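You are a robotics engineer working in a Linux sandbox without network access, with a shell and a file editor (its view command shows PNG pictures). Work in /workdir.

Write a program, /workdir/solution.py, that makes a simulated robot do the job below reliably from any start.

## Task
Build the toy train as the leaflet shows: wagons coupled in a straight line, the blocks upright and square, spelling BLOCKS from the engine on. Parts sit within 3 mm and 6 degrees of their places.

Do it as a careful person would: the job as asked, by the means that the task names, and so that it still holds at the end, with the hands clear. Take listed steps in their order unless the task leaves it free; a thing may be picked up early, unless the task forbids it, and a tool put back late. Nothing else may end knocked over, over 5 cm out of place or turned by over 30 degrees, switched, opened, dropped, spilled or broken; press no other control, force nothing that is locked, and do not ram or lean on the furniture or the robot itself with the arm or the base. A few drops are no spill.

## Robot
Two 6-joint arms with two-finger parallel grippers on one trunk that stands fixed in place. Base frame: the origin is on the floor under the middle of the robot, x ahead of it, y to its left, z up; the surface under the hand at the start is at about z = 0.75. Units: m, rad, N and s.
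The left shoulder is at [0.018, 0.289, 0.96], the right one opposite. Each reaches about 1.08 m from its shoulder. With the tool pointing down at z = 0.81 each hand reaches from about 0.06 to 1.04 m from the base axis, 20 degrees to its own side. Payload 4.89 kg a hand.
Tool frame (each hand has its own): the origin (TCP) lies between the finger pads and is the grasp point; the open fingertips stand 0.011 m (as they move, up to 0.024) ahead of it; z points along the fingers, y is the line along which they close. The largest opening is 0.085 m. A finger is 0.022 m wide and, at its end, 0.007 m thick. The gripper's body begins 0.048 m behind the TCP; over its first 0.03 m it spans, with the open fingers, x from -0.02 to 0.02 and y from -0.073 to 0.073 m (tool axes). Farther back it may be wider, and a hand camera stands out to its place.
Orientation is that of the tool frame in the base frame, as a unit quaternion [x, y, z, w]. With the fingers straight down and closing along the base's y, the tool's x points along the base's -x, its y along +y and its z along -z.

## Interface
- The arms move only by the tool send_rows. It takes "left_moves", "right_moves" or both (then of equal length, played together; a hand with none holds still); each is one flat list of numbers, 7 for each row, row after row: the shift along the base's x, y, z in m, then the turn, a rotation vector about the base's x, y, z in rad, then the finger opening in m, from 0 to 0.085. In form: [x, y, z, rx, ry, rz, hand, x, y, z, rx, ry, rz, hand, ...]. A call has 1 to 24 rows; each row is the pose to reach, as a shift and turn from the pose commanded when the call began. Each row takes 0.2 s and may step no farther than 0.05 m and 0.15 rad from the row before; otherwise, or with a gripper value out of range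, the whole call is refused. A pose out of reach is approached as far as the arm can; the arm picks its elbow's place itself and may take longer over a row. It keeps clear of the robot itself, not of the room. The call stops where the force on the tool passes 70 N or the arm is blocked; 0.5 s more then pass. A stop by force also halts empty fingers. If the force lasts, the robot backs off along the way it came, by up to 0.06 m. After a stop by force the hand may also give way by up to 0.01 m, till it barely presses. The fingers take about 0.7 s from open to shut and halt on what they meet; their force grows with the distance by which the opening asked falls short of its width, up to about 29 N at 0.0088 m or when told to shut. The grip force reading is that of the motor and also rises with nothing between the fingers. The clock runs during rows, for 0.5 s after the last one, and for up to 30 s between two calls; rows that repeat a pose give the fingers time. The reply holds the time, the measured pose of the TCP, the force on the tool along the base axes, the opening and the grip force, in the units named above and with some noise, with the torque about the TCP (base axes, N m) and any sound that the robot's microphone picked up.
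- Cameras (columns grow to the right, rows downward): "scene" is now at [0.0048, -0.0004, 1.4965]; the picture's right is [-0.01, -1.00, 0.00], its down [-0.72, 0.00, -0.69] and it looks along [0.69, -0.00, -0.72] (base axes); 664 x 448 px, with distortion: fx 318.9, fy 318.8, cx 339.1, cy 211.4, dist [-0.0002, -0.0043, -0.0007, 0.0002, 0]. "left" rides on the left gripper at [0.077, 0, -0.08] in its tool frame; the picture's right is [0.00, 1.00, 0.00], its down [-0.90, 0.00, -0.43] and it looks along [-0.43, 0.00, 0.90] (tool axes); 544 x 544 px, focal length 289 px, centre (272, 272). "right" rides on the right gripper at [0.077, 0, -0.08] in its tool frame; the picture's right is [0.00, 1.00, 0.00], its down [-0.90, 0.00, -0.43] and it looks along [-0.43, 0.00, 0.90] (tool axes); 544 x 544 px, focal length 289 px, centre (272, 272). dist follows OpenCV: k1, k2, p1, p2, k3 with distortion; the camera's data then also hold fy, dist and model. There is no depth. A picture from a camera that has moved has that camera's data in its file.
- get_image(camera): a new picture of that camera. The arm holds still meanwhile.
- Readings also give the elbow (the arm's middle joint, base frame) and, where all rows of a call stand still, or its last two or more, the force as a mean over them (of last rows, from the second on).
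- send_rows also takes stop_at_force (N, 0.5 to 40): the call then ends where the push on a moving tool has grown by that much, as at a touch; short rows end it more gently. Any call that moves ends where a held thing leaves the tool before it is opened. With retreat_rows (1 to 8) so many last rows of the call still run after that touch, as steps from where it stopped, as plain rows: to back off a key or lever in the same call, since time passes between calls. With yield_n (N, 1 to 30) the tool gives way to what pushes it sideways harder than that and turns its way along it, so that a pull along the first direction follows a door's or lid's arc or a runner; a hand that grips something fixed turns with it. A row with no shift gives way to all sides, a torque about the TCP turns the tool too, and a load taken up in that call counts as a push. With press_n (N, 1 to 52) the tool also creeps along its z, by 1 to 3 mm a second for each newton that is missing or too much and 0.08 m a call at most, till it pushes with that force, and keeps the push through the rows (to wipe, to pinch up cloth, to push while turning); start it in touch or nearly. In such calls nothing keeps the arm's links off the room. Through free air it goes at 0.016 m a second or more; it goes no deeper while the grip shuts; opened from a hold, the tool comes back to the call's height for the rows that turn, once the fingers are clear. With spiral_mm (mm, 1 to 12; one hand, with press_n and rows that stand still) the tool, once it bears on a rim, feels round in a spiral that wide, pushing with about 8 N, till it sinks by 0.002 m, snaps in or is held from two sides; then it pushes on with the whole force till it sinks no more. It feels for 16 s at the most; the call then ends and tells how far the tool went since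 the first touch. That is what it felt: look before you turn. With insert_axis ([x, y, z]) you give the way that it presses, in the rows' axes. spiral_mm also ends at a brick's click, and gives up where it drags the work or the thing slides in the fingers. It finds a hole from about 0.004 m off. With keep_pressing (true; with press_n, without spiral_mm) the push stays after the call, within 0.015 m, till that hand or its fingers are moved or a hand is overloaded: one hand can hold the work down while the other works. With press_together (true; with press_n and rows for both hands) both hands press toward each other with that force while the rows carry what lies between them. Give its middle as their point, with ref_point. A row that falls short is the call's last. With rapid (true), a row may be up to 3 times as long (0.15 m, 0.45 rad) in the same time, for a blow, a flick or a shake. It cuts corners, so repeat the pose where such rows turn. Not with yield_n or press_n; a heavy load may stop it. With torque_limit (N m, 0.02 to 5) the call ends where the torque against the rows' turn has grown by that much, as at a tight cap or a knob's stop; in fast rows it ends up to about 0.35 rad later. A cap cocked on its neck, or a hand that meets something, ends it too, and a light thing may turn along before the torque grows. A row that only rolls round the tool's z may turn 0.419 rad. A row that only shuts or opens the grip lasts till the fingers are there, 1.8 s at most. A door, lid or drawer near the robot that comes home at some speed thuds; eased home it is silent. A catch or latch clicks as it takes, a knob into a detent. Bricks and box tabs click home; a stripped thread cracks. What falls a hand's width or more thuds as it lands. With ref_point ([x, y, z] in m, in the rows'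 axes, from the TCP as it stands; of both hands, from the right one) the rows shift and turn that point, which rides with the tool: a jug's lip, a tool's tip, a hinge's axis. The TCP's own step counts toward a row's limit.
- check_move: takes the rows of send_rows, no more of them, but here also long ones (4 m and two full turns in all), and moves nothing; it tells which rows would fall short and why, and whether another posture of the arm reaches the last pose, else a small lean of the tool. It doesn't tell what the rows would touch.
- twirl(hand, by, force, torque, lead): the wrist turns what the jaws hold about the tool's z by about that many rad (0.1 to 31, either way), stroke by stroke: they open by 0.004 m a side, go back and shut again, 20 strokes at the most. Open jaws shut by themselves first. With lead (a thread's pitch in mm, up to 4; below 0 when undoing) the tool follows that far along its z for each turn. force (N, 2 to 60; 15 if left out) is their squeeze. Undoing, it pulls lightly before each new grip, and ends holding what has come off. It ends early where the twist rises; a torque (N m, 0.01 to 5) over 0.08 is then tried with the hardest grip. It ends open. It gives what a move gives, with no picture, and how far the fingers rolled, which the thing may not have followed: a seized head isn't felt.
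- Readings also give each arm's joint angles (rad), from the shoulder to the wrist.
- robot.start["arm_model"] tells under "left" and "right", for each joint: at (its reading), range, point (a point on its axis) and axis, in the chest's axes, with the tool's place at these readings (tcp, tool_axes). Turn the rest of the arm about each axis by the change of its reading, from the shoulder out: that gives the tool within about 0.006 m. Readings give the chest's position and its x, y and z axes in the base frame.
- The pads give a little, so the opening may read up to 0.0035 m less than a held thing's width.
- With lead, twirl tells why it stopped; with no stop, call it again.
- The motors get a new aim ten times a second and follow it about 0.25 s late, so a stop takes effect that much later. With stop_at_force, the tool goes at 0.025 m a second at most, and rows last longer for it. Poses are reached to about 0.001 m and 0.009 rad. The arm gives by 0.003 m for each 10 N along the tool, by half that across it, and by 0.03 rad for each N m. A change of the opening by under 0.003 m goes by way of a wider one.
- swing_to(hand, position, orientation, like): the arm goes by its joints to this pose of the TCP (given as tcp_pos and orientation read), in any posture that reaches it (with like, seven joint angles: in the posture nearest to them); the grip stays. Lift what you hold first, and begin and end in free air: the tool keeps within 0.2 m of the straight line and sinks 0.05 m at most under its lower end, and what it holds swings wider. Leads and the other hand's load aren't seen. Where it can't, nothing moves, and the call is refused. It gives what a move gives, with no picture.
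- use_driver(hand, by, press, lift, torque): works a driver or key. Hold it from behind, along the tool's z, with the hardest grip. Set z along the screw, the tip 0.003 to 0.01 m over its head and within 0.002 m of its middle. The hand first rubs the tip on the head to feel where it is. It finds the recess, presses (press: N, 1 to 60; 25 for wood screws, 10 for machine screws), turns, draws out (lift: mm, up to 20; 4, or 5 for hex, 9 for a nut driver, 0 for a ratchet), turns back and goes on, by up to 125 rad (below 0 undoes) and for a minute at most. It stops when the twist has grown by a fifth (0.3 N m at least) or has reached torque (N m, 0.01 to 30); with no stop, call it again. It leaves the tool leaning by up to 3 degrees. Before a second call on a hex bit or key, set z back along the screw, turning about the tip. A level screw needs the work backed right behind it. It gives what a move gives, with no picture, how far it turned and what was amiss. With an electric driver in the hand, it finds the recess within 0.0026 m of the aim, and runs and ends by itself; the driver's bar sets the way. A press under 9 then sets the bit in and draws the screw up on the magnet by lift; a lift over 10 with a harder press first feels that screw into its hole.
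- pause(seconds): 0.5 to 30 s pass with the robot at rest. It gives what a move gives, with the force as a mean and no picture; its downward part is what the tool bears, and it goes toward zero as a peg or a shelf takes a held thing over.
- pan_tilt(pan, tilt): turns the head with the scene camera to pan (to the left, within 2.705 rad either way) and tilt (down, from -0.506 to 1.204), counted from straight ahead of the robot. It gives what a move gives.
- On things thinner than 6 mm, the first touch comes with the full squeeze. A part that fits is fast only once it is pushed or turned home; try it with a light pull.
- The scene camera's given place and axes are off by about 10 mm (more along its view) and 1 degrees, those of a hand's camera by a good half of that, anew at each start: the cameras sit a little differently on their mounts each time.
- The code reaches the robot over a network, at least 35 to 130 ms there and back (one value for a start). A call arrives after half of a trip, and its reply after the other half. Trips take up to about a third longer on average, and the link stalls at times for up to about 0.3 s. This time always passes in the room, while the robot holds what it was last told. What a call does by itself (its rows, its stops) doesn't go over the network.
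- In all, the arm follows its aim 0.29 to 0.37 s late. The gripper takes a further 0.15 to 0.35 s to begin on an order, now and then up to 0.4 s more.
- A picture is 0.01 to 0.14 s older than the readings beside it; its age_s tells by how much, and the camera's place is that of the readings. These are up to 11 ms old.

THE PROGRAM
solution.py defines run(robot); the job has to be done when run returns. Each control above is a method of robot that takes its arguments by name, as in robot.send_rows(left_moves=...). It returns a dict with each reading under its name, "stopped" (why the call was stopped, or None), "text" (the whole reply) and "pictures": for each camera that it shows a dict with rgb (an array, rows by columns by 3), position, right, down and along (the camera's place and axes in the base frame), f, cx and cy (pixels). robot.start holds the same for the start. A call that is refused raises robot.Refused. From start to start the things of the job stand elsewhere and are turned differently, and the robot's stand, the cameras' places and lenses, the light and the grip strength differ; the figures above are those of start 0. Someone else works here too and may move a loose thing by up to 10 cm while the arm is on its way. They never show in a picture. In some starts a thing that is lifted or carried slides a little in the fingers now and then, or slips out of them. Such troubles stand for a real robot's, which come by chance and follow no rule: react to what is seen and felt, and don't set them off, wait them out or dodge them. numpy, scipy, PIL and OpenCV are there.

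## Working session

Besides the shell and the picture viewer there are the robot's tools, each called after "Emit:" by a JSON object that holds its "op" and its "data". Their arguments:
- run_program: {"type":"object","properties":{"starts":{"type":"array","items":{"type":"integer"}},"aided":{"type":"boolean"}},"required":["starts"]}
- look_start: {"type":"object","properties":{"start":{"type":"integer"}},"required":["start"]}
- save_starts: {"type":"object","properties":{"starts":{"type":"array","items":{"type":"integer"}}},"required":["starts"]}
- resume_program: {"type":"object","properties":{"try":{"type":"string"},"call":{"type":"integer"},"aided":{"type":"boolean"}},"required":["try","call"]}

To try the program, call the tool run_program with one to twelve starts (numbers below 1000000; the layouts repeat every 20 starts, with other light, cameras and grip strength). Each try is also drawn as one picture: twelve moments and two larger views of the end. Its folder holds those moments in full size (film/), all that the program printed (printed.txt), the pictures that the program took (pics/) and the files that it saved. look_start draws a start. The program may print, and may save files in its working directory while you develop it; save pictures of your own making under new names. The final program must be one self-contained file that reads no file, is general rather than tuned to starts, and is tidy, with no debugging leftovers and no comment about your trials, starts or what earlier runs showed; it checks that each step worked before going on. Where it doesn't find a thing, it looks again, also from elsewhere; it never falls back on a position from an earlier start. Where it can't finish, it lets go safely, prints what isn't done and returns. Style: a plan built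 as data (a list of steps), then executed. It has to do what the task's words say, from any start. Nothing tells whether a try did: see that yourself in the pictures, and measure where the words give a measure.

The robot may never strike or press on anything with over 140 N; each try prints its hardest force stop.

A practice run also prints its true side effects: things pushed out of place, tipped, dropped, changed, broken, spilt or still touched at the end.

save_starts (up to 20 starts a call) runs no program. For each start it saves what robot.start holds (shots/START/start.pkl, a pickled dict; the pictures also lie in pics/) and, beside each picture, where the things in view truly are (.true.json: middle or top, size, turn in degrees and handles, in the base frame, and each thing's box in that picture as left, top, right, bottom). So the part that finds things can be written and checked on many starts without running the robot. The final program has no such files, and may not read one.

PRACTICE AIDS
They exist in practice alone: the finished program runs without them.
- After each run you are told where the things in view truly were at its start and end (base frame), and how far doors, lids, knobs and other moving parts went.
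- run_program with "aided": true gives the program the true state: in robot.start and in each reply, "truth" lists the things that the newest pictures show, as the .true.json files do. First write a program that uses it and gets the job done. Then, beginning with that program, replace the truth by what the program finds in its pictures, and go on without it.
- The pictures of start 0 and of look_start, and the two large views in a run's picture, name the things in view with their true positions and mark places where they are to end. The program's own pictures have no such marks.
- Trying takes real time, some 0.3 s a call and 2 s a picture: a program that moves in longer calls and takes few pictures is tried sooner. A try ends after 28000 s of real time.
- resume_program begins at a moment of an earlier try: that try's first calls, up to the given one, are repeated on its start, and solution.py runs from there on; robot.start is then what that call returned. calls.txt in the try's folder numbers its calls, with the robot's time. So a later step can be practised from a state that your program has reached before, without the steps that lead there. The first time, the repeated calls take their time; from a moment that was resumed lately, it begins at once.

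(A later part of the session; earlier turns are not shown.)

Emit:
{"op": "run_program", "data": {"starts": [241,220,223,251]}}

```text
start 241: the program ran to its end; ended at 1951 s after 941 calls; force stops 0; side effects: none; picture: runs/022_start241/film.png
truly, at the start (base frame, m): red-wheeled engine chassis middle [0.731, 0.002, 0.801], turned -83.0 degrees; train wagon middle [0.749, -0.386, 0.787], turned -13.0 degrees; train wagon middle [0.725, -0.258, 0.787], turned 1.0 degrees; black boiler middle [0.547, 0.06, 0.776], turned 154.0 degrees; red cab middle [0.64, 0.002, 0.782], turned 179.0 degrees; white roof middle [0.536, 0.261, 0.767], turned -76.0 degrees; grey funnel middle [0.916, -0.106, 0.775], turned -125.0 degrees; gold dome middle [0.688, 0.204, 0.77], turned -115.0 degrees; pink peg block middle [0.645, -0.184, 0.777], turned 88.0 degrees; orange peg block middle [0.727, -0.174, 0.777], turned 23.0 degrees; yellow peg block middle [0.56, -0.351, 0.777], turned 96.0 degrees; green peg block middle [0.87, 0.105, 0.777], turned 100.0 degrees; blue peg block middle [0.631, -0.087, 0.777], turned 65.0 degrees; purple peg block middle [0.548, -0.519, 0.772], turned -22.0 degrees; base tier left door middle [0.604, 0.429, 0.871], turned to 0.0 degrees (shut 0.0, open 150.0); base tier door frame middle [0.713, 0.425, 0.846], turned to 90.0 degrees (shut 0.0, open 90.0)
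truly, at the end (base frame, m): red-wheeled engine chassis middle [0.724, 0.176, 0.801], turned -90.0 degrees; train wagon middle [0.724, 0.02, 0.787], turned -90.0 degrees; train wagon middle [0.793, -0.349, 0.787], turned 90.0 degrees; black boiler middle [0.725, 0.219, 0.804], turned 90.0 degrees; red cab middle [0.723, 0.149, 0.81], turned -180.0 degrees; white roof middle [0.723, 0.149, 0.841], turned -90.0 degrees; grey funnel middle [0.725, 0.236, 0.837], turned -78.0 degrees; gold dome middle [0.724, 0.202, 0.832], turned -96.0 degrees; pink peg block middle [0.628, -0.199, 0.777], turned 90.0 degrees; orange peg block middle [0.562, 0.009, 0.777], turned 0.0 degrees; yellow peg block middle [0.56, -0.351, 0.777], turned 96.0 degrees; green peg block middle [0.87, 0.105, 0.777], turned 100.0 degrees; blue peg block middle [0.631, -0.087, 0.777], turned 65.0 degrees; purple peg block middle [0.548, -0.519, 0.772], turned -21.0 degrees; base tier left side panel middle [0.487, 0.636, 0.872], turned to 90.0 degrees (shut 0.0, open 90.0); base tier left door middle [0.604, 0.429, 0.871], turned to 0.0 degrees (shut 0.0, open 150.0)
truly, parts that move: base tier left door turns from 0 (shut) to 150 (open) degrees: 0 at the start, 0 to 0 on the way, 0 at the end; base tier door frame turns from 0 (shut) to 90 (open) degrees: 90 at the start, 90 to 90 on the way, 90 at the end; base tier front snap bead slides from 0 (shut) to 4 (open) mm: 0 at the start, 0 to 0 on the way, 0 at the end; base tier left side panel turns from 0 (shut) to 90 (open) degrees: 90 at the start, 90 to 90 on the way, 90 at the end; base tier right door turns from 0 (shut) to 150 (open) degrees: 0 at the start, 0 to 0 on the way, 0 at the end
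stand chassis: practice topple of chassis
stand chassis: practice drop of dome
stand chassis: practice drop of dome
mount boiler: practice drop of boiler
mount funnel: practice drop of funnel
mount funnel: practice drop of funnel
couple wagon 1: practice topple of wagon 1
couple wagon 2: practice topple of wagon 2
couple wagon 2: the wagon 2 does not go down to its place
couple wagon 2: the wagon 2 does not go down to its place
couple wagon 2: the wagon 2 does not go down to its place
couple wagon 2: the wagon 2 does not go down to its place
couple wagon 2: the wagon 2 does not go down to its place
couple wagon 2: the wagon 2 does not go down to its place
couple wagon 2: the wagon 2 does not go down to its place
couple wagon 2: the wagon 2 does not go down to its place
couple wagon 2: the wagon 2 does not go down to its place
couple wagon 2: the wagon 2 does not go down to its place
Giving up: too many tries to couple wagon 2
Not done: couple wagon 2, mount block B, mount block L, mount block O, mount block C, mount block K, mount block S, inspect, straighten wagon 1, straighten wagon 2

start 220: the program ran to its end; ended at 818 s after 354 calls; force stops 0; side effects: none; picture: runs/022_start220/film.png
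truly, at the start (base frame, m): red-wheeled engine chassis middle [0.712, -0.109, 0.801], turned 33.0 degrees; train wagon middle [0.887, -0.002, 0.787], turned -90.0 degrees; train wagon middle [0.899, -0.221, 0.787], turned -64.0 degrees; black boiler middle [0.838, 0.387, 0.776], turned -86.0 degrees; red cab middle [0.719, 0.001, 0.782], turned 174.0 degrees; white roof middle [0.795, 0.099, 0.767], turned 146.0 degrees; grey funnel middle [0.682, 0.13, 0.775], turned -43.0 degrees; gold dome middle [0.6, 0.129, 0.77], turned 72.0 degrees; pink peg block middle [0.666, -0.45, 0.773], turned -40.0 degrees; orange peg block middle [0.819, -0.407, 0.777], turned 48.0 degrees; yellow peg block middle [0.578, -0.401, 0.774], turned -135.0 degrees; green peg block middle [0.7, 0.332, 0.777], turned -111.0 degrees; blue peg block middle [0.557, -0.254, 0.768], turned 80.0 degrees; purple peg block middle [0.739, -0.292, 0.777], turned 23.0 degrees; sponge middle [0.66, -0.67, 0.766]; blue work board middle [0.792, 0.01, 0.754], turned -90.0 degrees
truly, at the end (base frame, m): red-wheeled engine chassis middle [0.672, 0.178, 0.801], turned -89.0 degrees; train wagon middle [0.887, -0.002, 0.787], turned -90.0 degrees; train wagon middle [0.899, -0.221, 0.787], turned -64.0 degrees; black boiler middle [0.671, 0.222, 0.804], turned 91.0 degrees; red cab middle [0.673, 0.151, 0.81], turned -179.0 degrees; white roof middle [0.795, 0.099, 0.767], turned 146.0 degrees; grey funnel middle [0.671, 0.239, 0.837], turned -156.0 degrees; gold dome middle [0.669, 0.185, 0.832], turned 41.0 degrees; pink peg block middle [0.666, -0.45, 0.773], turned -40.0 degrees; orange peg block middle [0.819, -0.407, 0.777], turned 48.0 degrees; yellow peg block middle [0.578, -0.401, 0.774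], turned -135.0 degrees; green peg block middle [0.7, 0.333, 0.777], turned -114.0 degrees; blue peg block middle [0.557, -0.254, 0.768], turned 80.0 degrees; purple peg block middle [0.739, -0.292, 0.777], turned 23.0 degrees
truly, parts that move: base tier left door turns from 0 (shut) to 150 (open) degrees: 0 at the start, 0 to 0 on the way, 0 at the end; base tier door frame turns from 0 (shut) to 90 (open) degrees: 90 at the start, 90 to 90 on the way, 90 at the end; base tier front snap bead slides from 0 (shut) to 4 (open) mm: 0 at the start, 0 to 0 on the way, 0 at the end; base tier left snap bead slides from 0 (shut) to 4 (open) mm: 0 at the start, 0 to 0 on the way, 0 at the end; base tier left side panel turns from 0 (shut) to 90 (open) degrees: 90 at the start, 90 to 90 on the way, 90 at the end
stand chassis: the chassis did not stay where it was put
stand chassis: practice drop of funnel
stand chassis: practice drop of funnel
mount boiler: practice drop of boiler
mount dome: practice drop of dome
mount dome: the fingers did not close on the dome
mount dome: practice drop of dome
mount dome: the left arm stopped in row 3 (left hand): the force on the tool changed by as much as was asked; the commanded pose now lies on the row's line, as far along as the tool got
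Giving up: there is no room for the dome
withdraw: there is no room for the dome
Not done: mount dome, mount roof, couple wagon 1, couple wagon 2, mount block B, mount block L, mount block O, mount block C, mount block K, mount block S, inspect, straighten wagon 1, straighten wagon 2

start 223: the program ran to its end; ended at 1028 s after 473 calls; force stops 0; side effects: none; picture: runs/022_start223/film.png
truly, at the start (base frame, m): red-wheeled engine chassis middle [0.806, 0.22, 0.801], turned 0.0 degrees; train wagon middle [0.842, -0.089, 0.787], turned -24.0 degrees; train wagon middle [0.847, -0.44, 0.786], turned -95.0 degrees; black boiler middle [0.665, 0.282, 0.776], turned -109.0 degrees; red cab middle [0.665, 0.146, 0.782], turned -127.0 degrees; white roof middle [0.833, 0.315, 0.767], turned 104.0 degrees; grey funnel middle [0.917, 0.041, 0.775], turned -23.0 degrees; gold dome middle [0.741, 0.323, 0.77], turned -116.0 degrees; pink peg block middle [0.736, -0.201, 0.777], turned 65.0 degrees; orange peg block middle [0.64, -0.058, 0.777], turned -178.0 degrees; yellow peg block middle [0.82, -0.232, 0.777], turned 114.0 degrees; green peg block middle [0.949, 0.323, 0.777], turned -33.0 degrees; blue peg block middle [0.909, -0.298, 0.777], turned -114.0 degrees; purple peg block middle [0.685, -0.567, 0.768], turned 38.0 degrees; base tier left door middle [0.731, 0.437, 0.871], turned to 0.0 degrees (shut 0.0, open 150.0); base tier door frame middle [0.84, 0.437, 0.846], turned to 90.0 degrees (shut 0.0, open 90.0)
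truly, at the end (base frame, m): red-wheeled engine chassis middle [0.639, 0.0, 0.801], turned -93.0 degrees; train wagon middle [0.632, -0.158, 0.787], turned -93.0 degrees; train wagon middle [0.624, -0.331, 0.787], turned -93.0 degrees; black boiler middle [0.641, 0.043, 0.804], turned -93.0 degrees; red cab middle [0.639, -0.028, 0.81], turned 177.0 degrees; white roof middle [0.638, -0.029, 0.841], turned -3.0 degrees; grey funnel middle [0.642, 0.059, 0.837], turned -27.0 degrees; gold dome middle [0.641, 0.027, 0.832], turned 165.0 degrees; pink peg block middle [0.634, -0.113, 0.805], turned 87.0 degrees; orange peg block middle [0.632, -0.161, 0.805], turned -93.0 degrees; yellow peg block middle [0.63, -0.208, 0.805], turned 87.0 degrees; green peg block middle [0.626, -0.287, 0.805], turned 177.0 degrees; blue peg block middle [0.623, -0.333, 0.805], turned -93.0 degrees; purple peg block middle [0.622, -0.382, 0.805], turned 87.0 degrees; base tier left side panel middle [0.605, 0.638, 0.872], turned to 90.0 degrees (shut 0.0, open 90.0)
truly, parts that move: base tier left door turns from 0 (shut) to 150 (open) degrees: 0 at the start, 0 to 0 on the way, 0 at the end; base tier door frame turns from 0 (shut) to 90 (open) degrees: 90 at the start, 90 to 90 on the way, 90 at the end; base tier front snap bead slides from 0 (shut) to 4 (open) mm: 0 at the start, 0 to 0 on the way, 0 at the end; base tier left side panel turns from 0 (shut) to 90 (open) degrees: 90 at the start, 90 to 90 on the way, 90 at the end; base tier right door turns from 0 (shut) to 150 (open) degrees: 0 at the start, 0 to 0 on the way, 0 at the end
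stand chassis: practice topple of chassis
mount funnel: practice drop of funnel
mount funnel: practice drop of funnel
mount dome: practice drop of dome
mount dome: practice drop of dome
couple wagon 1: practice topple of wagon 1
couple wagon 2: practice topple of wagon 2
mount block L: practice drop of block L
mount block K: the block K slipped out of the fingers
mount block K: the right arm stopped in row 1 (right hand): the held thing left the tool; the commanded pose is now the measured one
The train is built.

start 251: the program ran to its end; ended at 751 s after 302 calls; force stops 0; side effects: none; picture: runs/022_start251/film.png
truly, at the start (base frame, m): red-wheeled engine chassis middle [0.762, 0.178, 0.801], turned -90.0 degrees; train wagon middle [0.936, -0.273, 0.787], turned 100.0 degrees; train wagon middle [0.656, -0.014, 0.787], turned -36.0 degrees; black boiler middle [0.937, 0.223, 0.776], turned -175.0 degrees; red cab middle [0.706, 0.436, 0.782], turned 179.0 degrees; white roof middle [0.785, 0.354, 0.767], turned 25.0 degrees; grey funnel middle [0.682, 0.282, 0.775], turned 63.0 degrees; gold dome middle [0.688, 0.204, 0.77], turned -125.0 degrees; pink peg block middle [0.878, -0.133, 0.777], turned 162.0 degrees; orange peg block middle [0.695, -0.426, 0.777], turned -153.0 degrees; yellow peg block middle [0.811, -0.097, 0.777], turned 20.0 degrees; green peg block middle [0.914, 0.119, 0.777], turned -54.0 degrees; blue peg block middle [0.779, -0.4, 0.777], turned 174.0 degrees; purple peg block middle [0.782, -0.231, 0.777], turned 140.0 degrees; base tier left door middle [0.731, 0.487, 0.871], turned to 0.0 degrees (shut 0.0, open 150.0); base tier door frame middle [0.84, 0.487, 0.846], turned to 90.0 degrees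 (shut 0.0, open 90.0)
truly, at the end (base frame, m): red-wheeled engine chassis middle [0.75, 0.087, 0.793], turned 89.0 degrees; train wagon middle [0.936, -0.273, 0.787], turned 100.0 degrees; train wagon middle [0.532, -0.012, 0.778], turned -90.0 degrees; black boiler middle [0.937, 0.223, 0.776], turned -175.0 degrees; red cab middle [0.787, 0.239, 0.782], turned -180.0 degrees; white roof middle [0.785, 0.354, 0.767], turned 25.0 degrees; grey funnel middle [0.682, 0.282, 0.775], turned 63.0 degrees; gold dome middle [0.688, 0.204, 0.77], turned -125.0 degrees; pink peg block middle [0.878, -0.133, 0.777], turned 162.0 degrees; orange peg block middle [0.695, -0.426, 0.777], turned -153.0 degrees; yellow peg block middle [0.811, -0.097, 0.777], turned 20.0 degrees; green peg block middle [0.914, 0.119, 0.777], turned -54.0 degrees; blue peg block middle [0.779, -0.4, 0.777], turned 174.0 degrees; purple peg block middle [0.782, -0.231, 0.777], turned 140.0 degrees
truly, parts that move: base tier left door turns from 0 (shut) to 150 (open) degrees: 0 at the start, 0 to 0 on the way, 0 at the end; base tier door frame turns from 0 (shut) to 90 (open) degrees: 90 at the start, 90 to 90 on the way, 90 at the end; base tier front snap bead slides from 0 (shut) to 4 (open) mm: 0 at the start, 0 to 0 on the way, 0 at the end
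stand chassis: practice topple of chassis
stand chassis: the left arm stopped in row 5 (left hand): the force on the tool changed by as much as was asked; the commanded pose now lies on the row's line, as far along as the tool got
stand chassis: the left arm stopped in row 4 (left hand): the force on the tool changed by as much as was asked; the commanded pose now lies on the row's line, as far along as the tool got
stand chassis: the left arm stopped in row 4 (left hand): the force on the tool changed by as much as was asked; the commanded pose now lies on the row's line, as far along as the tool got
stand chassis: the left arm stopped in row 4 (left hand): the force on the tool changed by as much as was asked; the commanded pose now lies on the row's line, as far along as the tool got
stand chassis: the left arm stopped in row 4 (left hand): the force on the tool changed by as much as was asked; the commanded pose now lies on the row's line, as far along as the tool got
stand chassis: the left arm stopped in row 4 (left hand): the force on the tool changed by as much as was asked; the commanded pose now lies on the row's line, as far along as the tool got
stand chassis: the left arm stopped in row 4 (left hand): the force on the tool changed by as much as was asked; the commanded pose now lies on the row's line, as far along as the tool got
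stand chassis: the left arm stopped in row 4 (left hand): the force on the tool changed by as much as was asked; the commanded pose now lies on the row's line, as far along as the tool got
stand chassis: the left arm stopped in row 4 (left hand): the force on the tool changed by as much as was asked; the commanded pose now lies on the row's line, as far along as the tool got
stand chassis: the left arm stopped in row 5 (left hand): the force on the tool changed by as much as was asked; the commanded pose now lies on the row's line, as far along as the tool got
Giving up: too many tries to stand chassis
Not done: stand chassis, mount boiler, mount cab, mount funnel, mount dome, mount roof, couple wagon 1, couple wagon 2, mount block B, mount block L, mount block O, mount block C, mount block K, mount block S, inspect, straighten wagon 1, straighten wagon 2
```

```bash
cd /workdir && n=$(grep -n 'practice topple of wagon 2' runs/022_start241/log.txt | cut -d: -f1); sed -n "$n,+130p" runs/022_start241/log.txt | grep -v 'track \(block\|cab\|roof\|boiler\|funnel\|dome\)' | cut -c1-170
```

```text
!! couple wagon 2: practice topple of wagon 2
RECOVER {'thoroughly': False}
  look 116 right t=826
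  look 117 right t=830
  look 118 right t=835
   find wagon 2 True 12s 30 0.77 ([0.7296, -0.3781, 0.7897], -89.8, [-0.0, 0.57, -0.82])
PICK block B right cost 0.3 STAGE [ 0.627 -0.199  0.759] tilts 0 0 at [ 0.6451 -0.1837  0.7769]
  look 119 right t=853
   approach err [ 0.4 -0.1  0.3] [ 0.1  0.1 -0.3]
   approach err [-1.5  0.5 -0.1] [0.1 0.1 0.2]
   fingers 0.0220 -> 0.0363 [1.0, -0.2, 0.3]
   grasped off [ 0.5 -1.5  0.1  0.1  0.1  0.2]
   grip block B [0.98] [0.3 0.  0.4 0.  0.5 0.2] w 0.0363
  look 120 right t=862
 PUT
   grip block B [0.98] [ 0.1 -0.  -0.2  0.1 -0.1  0.1] w 0.0363
  look 121 right t=864
   send err 3.3 right t=868 z 0.7927 F [-0.8 -0.4  0.3] w 0.0363 stopped in row 16 (right hand): the force on the tool changed by as much as
   release; off [ 1.3  0.1 -0.  -0.1  0.1 -0.1]
   fingers 0.0540 -> 0.0543 [0.4, 0.6, -0.1]
  look 122 right t=871
PICK block L right cost 1.5 STAGE [0.564 0.01  0.759] tilts 0 0 at [ 0.727  -0.1734  0.7769]
  look 123 right t=875
   approach err [-0.9 -1.3 -0.6] [ 0.3 -0.1 -0. ]
   approach err [-0.6 -0.1  0.7] [-0.1  0.1 -0. ]
   fingers 0.0220 -> 0.0360 [0.3, 0.2, 0.7]
   grasped off [ 0.1 -0.6  1.1  0.1 -0.1 -0. ]
   grip block L [0.96] [-0.7  0.   0.3  0.2  0.2  0. ] w 0.036
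  look 124 right t=883
 PUT
   grip block L [0.97] [ 0.1 -0.1  0.1  0.2  0.4 -0.2] w 0.036
  look 125 right t=887
   send err 3.2 right t=892 z 0.7935 F [-0.3  0.6  0.5] w 0.036 stopped in row 16 (right hand): the force on the tool changed by as much as
   release; off [-1.6 -0.9 -0.4  0.  -0.2  0. ]
   fingers 0.0540 -> 0.0533 [-0.3, -0.7, -0.8]
  look 126 right t=895
PICK wagon 2 right cost 171.3 STAGE [ 0.734 -0.372  0.793] tilts 55 0 at [ 0.7296 -0.3781  0.7897]
  look 127 right t=909
   track wagon 2 True [0.73] [-0.  -0.9 -0.3 -0.1  0.  -0.2] 1
   approach err [ 1.   0.4 -0.5] [0.1 0.2 0.3]
   approach err [-1.1  0.3  0.5] [ 0.  -0.1 -0.2]
   fingers 0.0020 -> 0.0158 [1.1, -0.1, 1.1]
   grasped off [-0.3 -0.2  1.3  0.3  0.1 -0.2]
   grip wagon 2 [0.71, 0.71, 0.71] [ 0.1 -0.2 -0.   0.   0.3  0.1] w 0.0158
  look 128 right t=918
 PUT
   grip wagon 2 [0.71, 0.71, 0.71] [-0.  -0.   0.1  0.1  0.   0. ] w 0.0158
  look 129 right t=923
   send err 2.3 right t=928 z 0.8269 F [-0.4 -0.6  0.6] w 0.0158 stopped in row 16 (right hand): the force on the tool changed by as much as
   release; off [-0.1  0.1 -0.7 -0.1  0.2  0. ]
   fingers 0.0340 -> 0.0339 [0.3, -0.5, -0.3]
  look 130 right t=931
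   track wagon 2 True [0.75] [-0.6 -0.2 -0.   0.  -0.   0.3] 1
PICK wagon 2 right cost 86.5 arrives tilts 60 30 at [ 0.7335 -0.3925  0.7933]
  look 131 right t=941
   track wagon 2 True [0.66, 0.66, 0.66] [-0.3  0.2  0.  -0.  -0.   0.2] 1
   approach err [0.  0.8 1.8] [-0.1 -0.1  0.1]
   approach err [-0.1  0.8 -1. ] [-0.1 -0.1  0.1]
   fingers -0.0040 -> 0.0100 [-0.5, 0.7, -0.2]
   grasped off [-0.5  0.  -1.1 -0.1 -0.   0.2]
   grip wagon 2 [0.66, 0.67, 0.67] [ 0.   0.  -0.2  0.   0.3  0.2] w 0.01
  look 132 right t=950
 PUT
   grip wagon 2 [0.66, 0.66, 0.66] [ 0.1 -0.  -0.1 -0.2 -0.3 -0.1] w 0.01
  look 133 right t=957
   track wagon 1 True [0.91] [ 0.1  0.1 -0.   0.   0.   0.1] 1
   approach err [ 0.7 -0.2  1.1] [0.3 0.2 0.2]
   grip wagon 2 [0.65, 0.66, 0.66] [-0.   0.  -0.  -0.1 -0.  -0.1] w 0.01
  look 134 right t=961
   send err 17.2 right t=964 z 0.8371 F [1.2 0.8 2.3] w 0.0106 stopped in row 6 (right hand): the force on the tool changed by as much as 
   grip wagon 2 [0.66, 0.66, 0.66] [ 0.2  0.4 -0.1 -0.7 -0.2 -0.1] w 0.0102
  look 135 right t=965
   track wagon 1 True [0.91] [ 0.1 -0.1 -0.   0.  -0.  -0.1] 1
   approach err [ 0.4 -0.2  0.9] [ 0.1 -0.2  0. ]
   grip wagon 2 [0.65, 0.65, 0.65] [ 0.   0.  -0.  -0.1 -0.  -0.1] w 0.0102
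  look 136 right t=968
   send err 13.6 right t=972 z 0.8332 F [0.5 0.  1.2] w 0.0105 stopped in row 7 (right hand): the force on the tool changed by as much as 
   grip wagon 2 [0.67, 0.67, 0.67] [ 0.1 -0.1 -0.   0.   0.2 -0. ] w 0.0102
  look 137 right t=973
   track wagon 1 True [0.91] [ 0.1  0.1 -0.   0.  -0.  -0.1] 1
   approach err [ 1.1 -0.8  0.6] [ 0.1 -0.  -0.1]
   grip wagon 2 [0.66, 0.66, 0.66] [ 0.   0.  -0.1 -0.   0.1 -0. ] w 0.0102
  look 138 right t=977
   approach err [ 1.1  0.4 -0.2] [ 0.1 -0.3  0. ]
   grip wagon 2 [0.66, 0.66, 0.66] [ 0.   0.   0.  -0.1  0.1 -0.1] w 0.0102
  look 139 right t=980
   send err 13.6 right t=983 z 0.8332 F [-0.1  1.6  1.7] w 0.0104 stopped in row 7 (right hand): the force on the tool changed by as much as 
   grip wagon 2 [0.67, 0.67, 0.67] [ 0.  -0.   0.   0.3 -0.  -0.3] w 0.0097
  look 140 right t=985
   track wagon 1 True [0.91] [-0.2  0.1 -0.   0.   0.   0.1] 1
   approach err [0.8 2.5 1.1] [ 0.3 -0.2  0. ]
   grip wagon 2 [0.66, 0.66, 0.66] [ 0.   0.  -0.   0.   0.1 -0. ] w 0.0097
  look 141 right t=988
   approach err [ 1.2 -0.2  0.8] [0.3 0.1 0.1]
   grip wagon 2 [0.66, 0.66, 0.66] [-0.   0.1 -0.  -0.1 -0.  -0. ] w 0.0097
  look 142 right t=992
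   send err 12.9 right t=995 z 0.8325 F [0.8 0.  2.1] w 0.0104 stopped in row 7 (right hand): the force on the tool changed by as much as 
!! couple wagon 2: the wagon 2 does not go down to its place
RECOVER {'thoroughly': False}
   send err 10.1 right t=1004 z 0.8227 F [ 0.6 -1.  -0.4] w 0.0097 stopped in row 15 (right hand): the force on the tool changed by as much as
   release; off [ 0.5 -0.1  0.1 -0.   0.2  0.1]
   fingers 0.0277 -> 0.0277 [-0.2, -0.1, -0.9]
  look 143 right t=1011
  look 144 right t=1015
  look 145 right t=1020
   track wagon 1 True [0.9] [-0.   0.4 -0.  -0.   0.   0.1] 3
   track wagon 2 True [0.77] [ 0.2  0.4 -0.  -0.   0.   0.9] 3
PICK wagon 2 right cost 0.2 arrives tilts 0 0 at [ 0.7187 -0.3471  0.7788]
  look 146 right t=1024
   track wagon 2 True [0.73] [-0.1 -0.3 -0.  -0.   0.   0.1] 1
   approach err [-0.5  0.3  0.7] [0.  0.1 0. ]
   approach err [ 0.   1.2 -0. ] [0.  0.1 0. ]
   fingers 0.0360 -> 0.0499 [0.6, -0.1, -0.6]
   grasped off [ 0.8 -0.8  0.3 -0.1 -0.  -0.3]
   grip wagon 2 [0.74, 0.74, 0.74] [ 0.2  0.   0.5  0.  -0.1 -0.3] w 0.0499
  look 147 right t=1033
```

```bash
cd /workdir && n=$(grep -n 'practice topple of chassis' runs/022_start251/log.txt | cut -d: -f1); sed -n "$n,+90p" runs/022_start251/log.txt | grep -v 'track \(block\|cab\|roof\|boiler\|funnel\|dome\)' | cut -c1-170; echo ======; tail -62 runs/022_start220/log.txt | grep -v 'track \(block\|cab\|roof\|boiler\)' | cut -c1-190
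```

```text
!! stand chassis: practice topple of chassis
RECOVER {'thoroughly': False}
  look 20 left t=149
  look 21 left t=153
  look 22 left t=158
   track wagon 1 True [0.85] [-0.7  0.2 -0.  -0.  -0.   0.1] 2
   track wagon 2 True [0.83] [-0.3 -0.1  0.   0.   0.  -0.1] 3
   find chassis True 11s 30 0.71 ([0.7707, 0.0603, 0.7958], 135.0, [-0.0, 0.85, -0.53])
PICK wagon 2 left cost 3.4 STAGE [ 0.531 -0.015  0.75 ] tilts 0 0 at [ 0.6581 -0.0162  0.779 ]
  look 23 left t=178
   track wagon 2 True [0.83] [-0.   0.2  0.  -0.  -0.  -0. ] 1
   approach err [ 0.3 -0.4  0.4] [-0.2 -0.1 -0. ]
   approach err [-0.3 -0.5  0.7] [-0.2 -0.1 -0. ]
   fingers 0.0360 -> 0.0500 [0.7, 0.5, 0.6]
   grasped off [ 0.2  0.4  0.9  0.3 -0.  -0. ]
   grip wagon 2 [0.85] [-0.1 -0.1 -0.3  0.5 -0.1 -0. ] w 0.05
  look 24 left t=186
 PUT
   grip wagon 2 [0.85, 0.85, 0.85] [ 0.  0.  0.  0. -0. -0.] w 0.05
  look 25 left t=189
   send err 3.3 left t=194 z 0.7831 F [1.3 0.3 0.7] w 0.05 stopped in row 16 (left hand): the force on the tool changed by as much as 
   release; off [ 0.3 -0.3  0.3 -0.   0.  -0. ]
   fingers 0.0680 -> 0.0680 [0.2, -0.1, -0.6]
  look 26 left t=196
   track wagon 2 True [0.84] [ 0.1  0.1  0.   0.  -0.  -0.2] 1
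PICK cab left cost 19.9 STAGE [0.786 0.24  0.759] tilts 45 45 at [0.705  0.4359 0.7819]
  look 27 left t=202
   approach err [ 1.4  0.3 -0.4] [ 0.1 -0.2  0.2]
   approach err [-0.3  0.3  0.2] [ 0.2 -0.1 -0.3]
   fingers 0.0280 -> 0.0421 [-0.4, -1.1, -0.2]
   grasped off [-0.4  0.2  0.1  0.1 -0.1 -0.4]
   grip cab [0.92] [ 0.3 -0.1  0.1  0.2  0.6 -0.4] w 0.0421
  look 28 left t=210
 PUT
   grip cab [0.89] [ 0.1 -0.1 -0.5  0.1 -1.3  0.3] w 0.0421
  look 29 left t=213
   send err 3.7 left t=217 z 0.7919 F [ 0.6 -0.2  0.7] w 0.0421 stopped in row 16 (left hand): the force on the tool changed by as much as 
   release; off [-0.3 -0.1  0.7  0.1 -0.3  0.4]
   fingers 0.0600 -> 0.0600 [-0.7, -0.7, -0.3]
  look 30 left t=220
PICK chassis left cost 154.4 STAGE [0.791 0.075 0.793] tilts 32 0 at [0.7707 0.0603 0.7958]
  look 31 left t=229
   track chassis True [0.5, 0.5, 0.51] [-0.3 -0.9  0.   0.  -0.   0. ] 1
   approach err [-1.3 -0.9 -0.4] [-0.1  0.1 -0. ]
   approach err [ 0.3  0.5 -1.1] [-0.1  0.1 -0. ]
   fingers 0.0020 -> 0.0160 [1.2, 0.0, 0.2]
   grasped off [-0.3 -0.5 -0.3 -0.2 -0.   0. ]
   grip chassis [0.39, 0.39, 0.39] [ 0.1  0.1 -0.2 -0.5  0.3 -0.1] w 0.016
  look 32 left t=237
 PUT
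   grip chassis [0.4, 0.4, 0.4] [ 0.   0.2 -0.1 -0.1 -0.  -0.1] w 0.016
  look 33 left t=244
   send err 3.5 left t=249 z 0.8281 F [ 0.  -0.7  0.3] w 0.016 stopped in row 16 (left hand): the force on the tool changed by as much as 
   release; off [-0.6  0.   0.5 -0.1  0.2  0.3]
   fingers 0.0340 -> 0.0342 [0.0, -1.4, -0.5]
  look 34 left t=252
   track chassis True [0.5, 0.5, 0.51] [-0.3 -0.2  0.   0.  -0.   0.1] 1
PICK chassis left cost 79.8 arrives tilts 45 45 at [0.771  0.0748 0.7932]
  look 35 left t=259
   track chassis True [0.56, 0.55, 0.57] [ 0.8  0.2  0.   0.   0.  -0.1] 1
   approach err [1. 0. 0.] [-0.1  0.   0.2]
   send err 10.1 left t=264 z 0.8161 F [0.5 0.2 1.7] w 0.0282 stopped in row 5 (left hand): the force on the tool changed by as much as w
!! stand chassis: the left arm stopped in row 5 (left hand): the force on the tool changed by as much as was asked; the commanded pose now lies on the row's line, as far 
RECOVER {'thoroughly': False}
  look 36 left t=269
  look 37 left t=273
  look 38 left t=277
   track chassis True [0.52, 0.52, 0.53] [-0.8 -0.1  0.  -0.   0.  -0. ] 3
   track wagon 1 True [0.82] [ 0.1 -0.  -0.   0.  -0.  -0.1] 1
PICK chassis left cost 79.7 arrives tilts 45 45 at [0.7709 0.075  0.7933]
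  look 39 left t=286
   track chassis True [0.56, 0.56, 0.58] [ 1.  -0.2  0.   0.   0.  -0.1] 1
   approach err [ 0.4 -0.6  0.4] [ 0.1  0.1 -0.1]
======
  look 106 right t=739
  look 107 right t=746
   track chassis True [0.84] [0.4 0.1 0.  0.  0.  0. ] 4
   track wagon 1 True [0.89] [0.5 0.6 0.  0.  0.  0.1] 4
   track wagon 2 True [0.87] [ 0.5  0.3  0.  -0.   0.  -0.2] 4
   track funnel True [0.72] [ 0.  0.  0. -0.  0. -0.] 4
   find dome False 8s 128 0.64 ([0.5476, 0.1847, 0.7615], -155.4, [1.0, 0.0, 0.0])
  look 108 left t=764
  look 109 left t=767
  look 110 left t=772
   track chassis True [0.88] [-0.2 -0.1 -0.   0.   0.   0. ] 3
   track wagon 1 True [0.86] [-0.5 -0.2 -0.   0.  -0.   0. ] 1
   track wagon 2 True [0.76] [-0.3 -0.1 -0.   0.  -0.   0.2] 1
   track funnel True [0.73] [-0.1  0.1 -0.  -0.   0.   0. ] 3
   track dome False [0.45, 0.46, 0.37, 0.38, 0.47, 0.48, 0.45, 0.48, 0.46, 0.4, 0.36, 0.34, 0.25, 0.28, 0.27, 0.41, 0.56] [0. 0. 0. 0. 0. 0.] 3
   find dome True 1s 16 0.78 ([0.5446, 0.1836, 0.7656], 20.8, [0.44, 0.0, 0.9])
PICK dome left cost 2.2 arrives tilts 11 15 at [0.5446 0.1836 0.7656]
  look 111 left t=780
   track dome True [0.97, 0.1, 0.08, 0.26, 0.13, 0.13, 0.12, 0.14, 0.12, 0.1, 0.22, 0.33, 0.5, 0.54, 0.36, 0.66, 0.95] [-1.2 -0.9  1.4  0.  -0.2 -1. ] 1
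   approach err [ 1.2 -0.  -0.6] [0.2 0.1 0. ]
   approach err [-0.4  1.  -1.1] [0.2 0.1 0. ]
   fingers 0.0100 -> 0.0233 [0.4, -0.6, -0.3]
   grasped off [-0.3 -1.  -1.   0.2 -0.1  0.1]
   grip dome [0.55, 0.97, 0.8] [-3.8 -0.4  2.6  0.2 -6.   0.1] w 0.0233
  look 112 left t=789
 PUT
   grip dome [0.73, 0.87, 0.91] [ 0.6 -0.1 -1.  -0.  -7.5 -0. ] w 0.0233
  look 113 left t=793
   track chassis True [0.89] [ 0.6 -0.4  0.   0.   0.  -0.1] 1
   approach err [ 0.9 -0.6  1.5] [0.4 0.1 0.1]
   grip dome [0.86] [-0.   0.1 -0.1 -0.  -0.3  0. ] w 0.0233
  look 114 left t=796
   send err 19.1 left t=798 z 0.8643 F [-0.2  0.   0. ] w 0.0233 stopped in row 3 (left hand): the force on the tool changed by as much as w
   grip dome [0.88] [ 0.1 -0.   0.1  0.  -0.4  0. ] w 0.0233
  look 115 left t=799
   track chassis True [0.8] [-0.1 -0.4  0.  -0.   0.  -0. ] 1
   approach err [ 0.7 -1.9 -0.4] [-0.1 -0.   0.1]
   grip dome [0.83, 0.9, 0.97] [ 2.7  0.1 -2.6  0.  -5.2  0. ] w 0.0233
  look 116 left t=802
   send err 3.2 left t=805 z 0.8641 F [-0.2  0.   0. ] w 0.0233 stopped in row 3 (left hand): the force on the tool changed by as much as w
!! mount dome: the left arm stopped in row 3 (left hand): the force on the tool changed by as much as was asked; the commanded pose now lies on the row's line, as far along as the tool got
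RECOVER {'thoroughly': False}
!! Giving up: there is no room for the dome
!! withdraw: there is no room for the dome
   send err 113.9 left t=811 z 0.8639 F [ 0.4 -0.6  1.1] w 0.0233 stopped in row 6 (left hand): the force on the tool changed by as much as w
   fingers 0.0393 -> 0.0392 [-0.9, 0.1, -0.7]
!! Not done: mount dome, mount roof, couple wagon 1, couple wagon 2, mount block B, mount block L, mount block O, mount block C, mount block K, mount block S, inspect, straighten wagon 1, st
cpu 185.389697073
```

```bash
cd /workdir && export OMP_NUM_THREADS=1 && cat dev/zoom.py && grep -n 'SURE\b.*=\|SEEN.*=\|^LOOSE\|^STILL\|^STANDING\|^LEANING' src/b_vision.py && grep -n '!!\|PICK\|find dome\|grip dome' runs/022_start220/log.txt | tail -32 | cut -c1-170 && python3 dev/zoom.py 022_start220 dome 108 109 110 111 112 113 114 115 116
```

```text
exec(open('/workdir/dev/lib.py').read())
# zoom.py run part i j k : crops around a part (raw over overlay)
L=looks(sys.argv[1]); n=sys.argv[2].replace('_',' '); idx=[int(a) for a in sys.argv[3:]]; top=[];bot=[]
for i in idx:
    p=L[i]; v=toview(p); T=next(q['poses'][n] for q in L[i:] if n in q['poses']); sh=SHAPES[n]
    c=apply(T,sh.centre); r=int(1.9*sh.radius*v.focal/v.local(c)[2]); u=v.project(c).round().astype(int); z=max(2,int(round(130/r)))
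    for out,items in ((top,[]),(bot,[(SHAPES[m],P) for m,P in {**p['poses'],n:T}.items()])):
        im=np.pad(draw(v,items,z),((r*z,r*z),(r*z,r*z),(0,0)))[u[1]*z:(u[1]+2*r)*z,u[0]*z:(u[0]+2*r)*z]
        im=cv2.resize(im,(230,230),interpolation=cv2.INTER_AREA) if im.size else np.zeros((230,230,3),np.uint8); cv2.putText(im,str(i),(5,20),0,.6,(255,255,0),2); out.append(im)
ims=[]
for k in range(0,len(idx),7):
    pad=[top[0]*0]*(7-len(top[k:k+7])); ims+=top[k:k+7]+pad+bot[k:k+7]+pad
save('m',ims,7)
41:SEEN = 0.45         # a fit that scores this much is taken for the part
42:SURE = 0.7          # with this much no better one is looked for
275:LOOSE = stiffness((20, 20, 10, 8, 8, 30))
276:STANDING = stiffness((20, 20, 0.03, 0.02, 0.02, 30))
277:LEANING = stiffness((10, 10, 1, 1.5, 1.5, 10))
278:STILL = stiffness((0.5, 0.5, 0.03, 0.02, 0.02, 0.7))
112:!! stand chassis: practice drop of funnel
151:PICK funnel left cost 14.2 STAGE [0.757 0.194 0.769] tilts 9 9 at [0.745  0.1265 0.7711]
168:PICK chassis right cost 89.7 STAGE [ 0.472 -0.     0.749] tilts 45 45 at [ 0.4732 -0.0864  0.784 ]
185:PICK chassis left cost 2.0 arrives tilts 0 0 at [ 0.4717 -0.0013  0.7695]
202:PICK boiler left cost 8.1 arrives tilts 30 30 at [0.8372 0.386  0.7756]
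213:!! mount boiler: practice drop of boiler
228:PICK boiler left cost 0.9 arrives tilts 7 8 at [0.6365 0.3116 0.7755]
250:PICK cab left cost 0.0 arrives tilts 0 0 at [0.7186 0.0001 0.7814]
285:PICK funnel left cost 28.2 STAGE [ 0.757 -0.031  0.769] tilts 6 6 at [0.7577 0.21   0.7711]
302:PICK funnel left cost 17.2 arrives tilts 39 45 at [ 0.757  -0.0166  0.7711]
324:PICK dome left cost 0.2 arrives tilts 0 0 at [0.5996 0.1284 0.7696]
331:   grip dome [0.95] [-0.1 -0.4 -0.2  0.  -0.1 -0. ] w 0.0241
335:!! mount dome: practice drop of dome
349:   find dome True 1s 16 0.88 ([0.601, 0.1271, 0.7695], -9.5, [0.0, -0.0, 1.0])
350:PICK dome left cost 0.4 arrives tilts 0 0 at [0.601  0.1271 0.7695]
356:!! mount dome: the fingers did not close on the dome
372:   find dome True 1s 16 0.94 ([0.6173, 0.1916, 0.7695], 22.0, [0.0, 0.0, 1.0])
373:PICK dome left cost 0.7 arrives tilts 0 0 at [0.6173 0.1916 0.7695]
380:   grip dome [0.96] [-0.3 -0.4 -0.6  0.1  0.1 -0. ] w 0.0233
384:!! mount dome: practice drop of dome
411:   find dome False 8s 128 0.64 ([0.5476, 0.1847, 0.7615], -155.4, [1.0, 0.0, 0.0])
425:   find dome True 1s 16 0.78 ([0.5446, 0.1836, 0.7656], 20.8, [0.44, 0.0, 0.9])
426:PICK dome left cost 2.2 arrives tilts 11 15 at [0.5446 0.1836 0.7656]
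433:   grip dome [0.55, 0.97, 0.8] [-3.8 -0.4  2.6  0.2 -6.   0.1] w 0.0233
436:   grip dome [0.73, 0.87, 0.91] [ 0.6 -0.1 -1.  -0.  -7.5 -0. ] w 0.0233
440:   grip dome [0.86] [-0.   0.1 -0.1 -0.  -0.3  0. ] w 0.0233
443:   grip dome [0.88] [ 0.1 -0.   0.1  0.  -0.4  0. ] w 0.0233
447:   grip dome [0.83, 0.9, 0.97] [ 2.7  0.1 -2.6  0.  -5.2  0. ] w 0.0233
450:!! mount dome: the left arm stopped in row 3 (left hand): the force on the tool changed by as much as was asked; the commanded pose now lies on the row's line, as far
452:!! Giving up: there is no room for the dome
453:!! withdraw: there is no room for the dome
456:!! Not done: mount dome, mount roof, couple wagon 1, couple wagon 2, mount block B, mount block L, mount block O, mount block C, mount block K, mount block S, inspect
```

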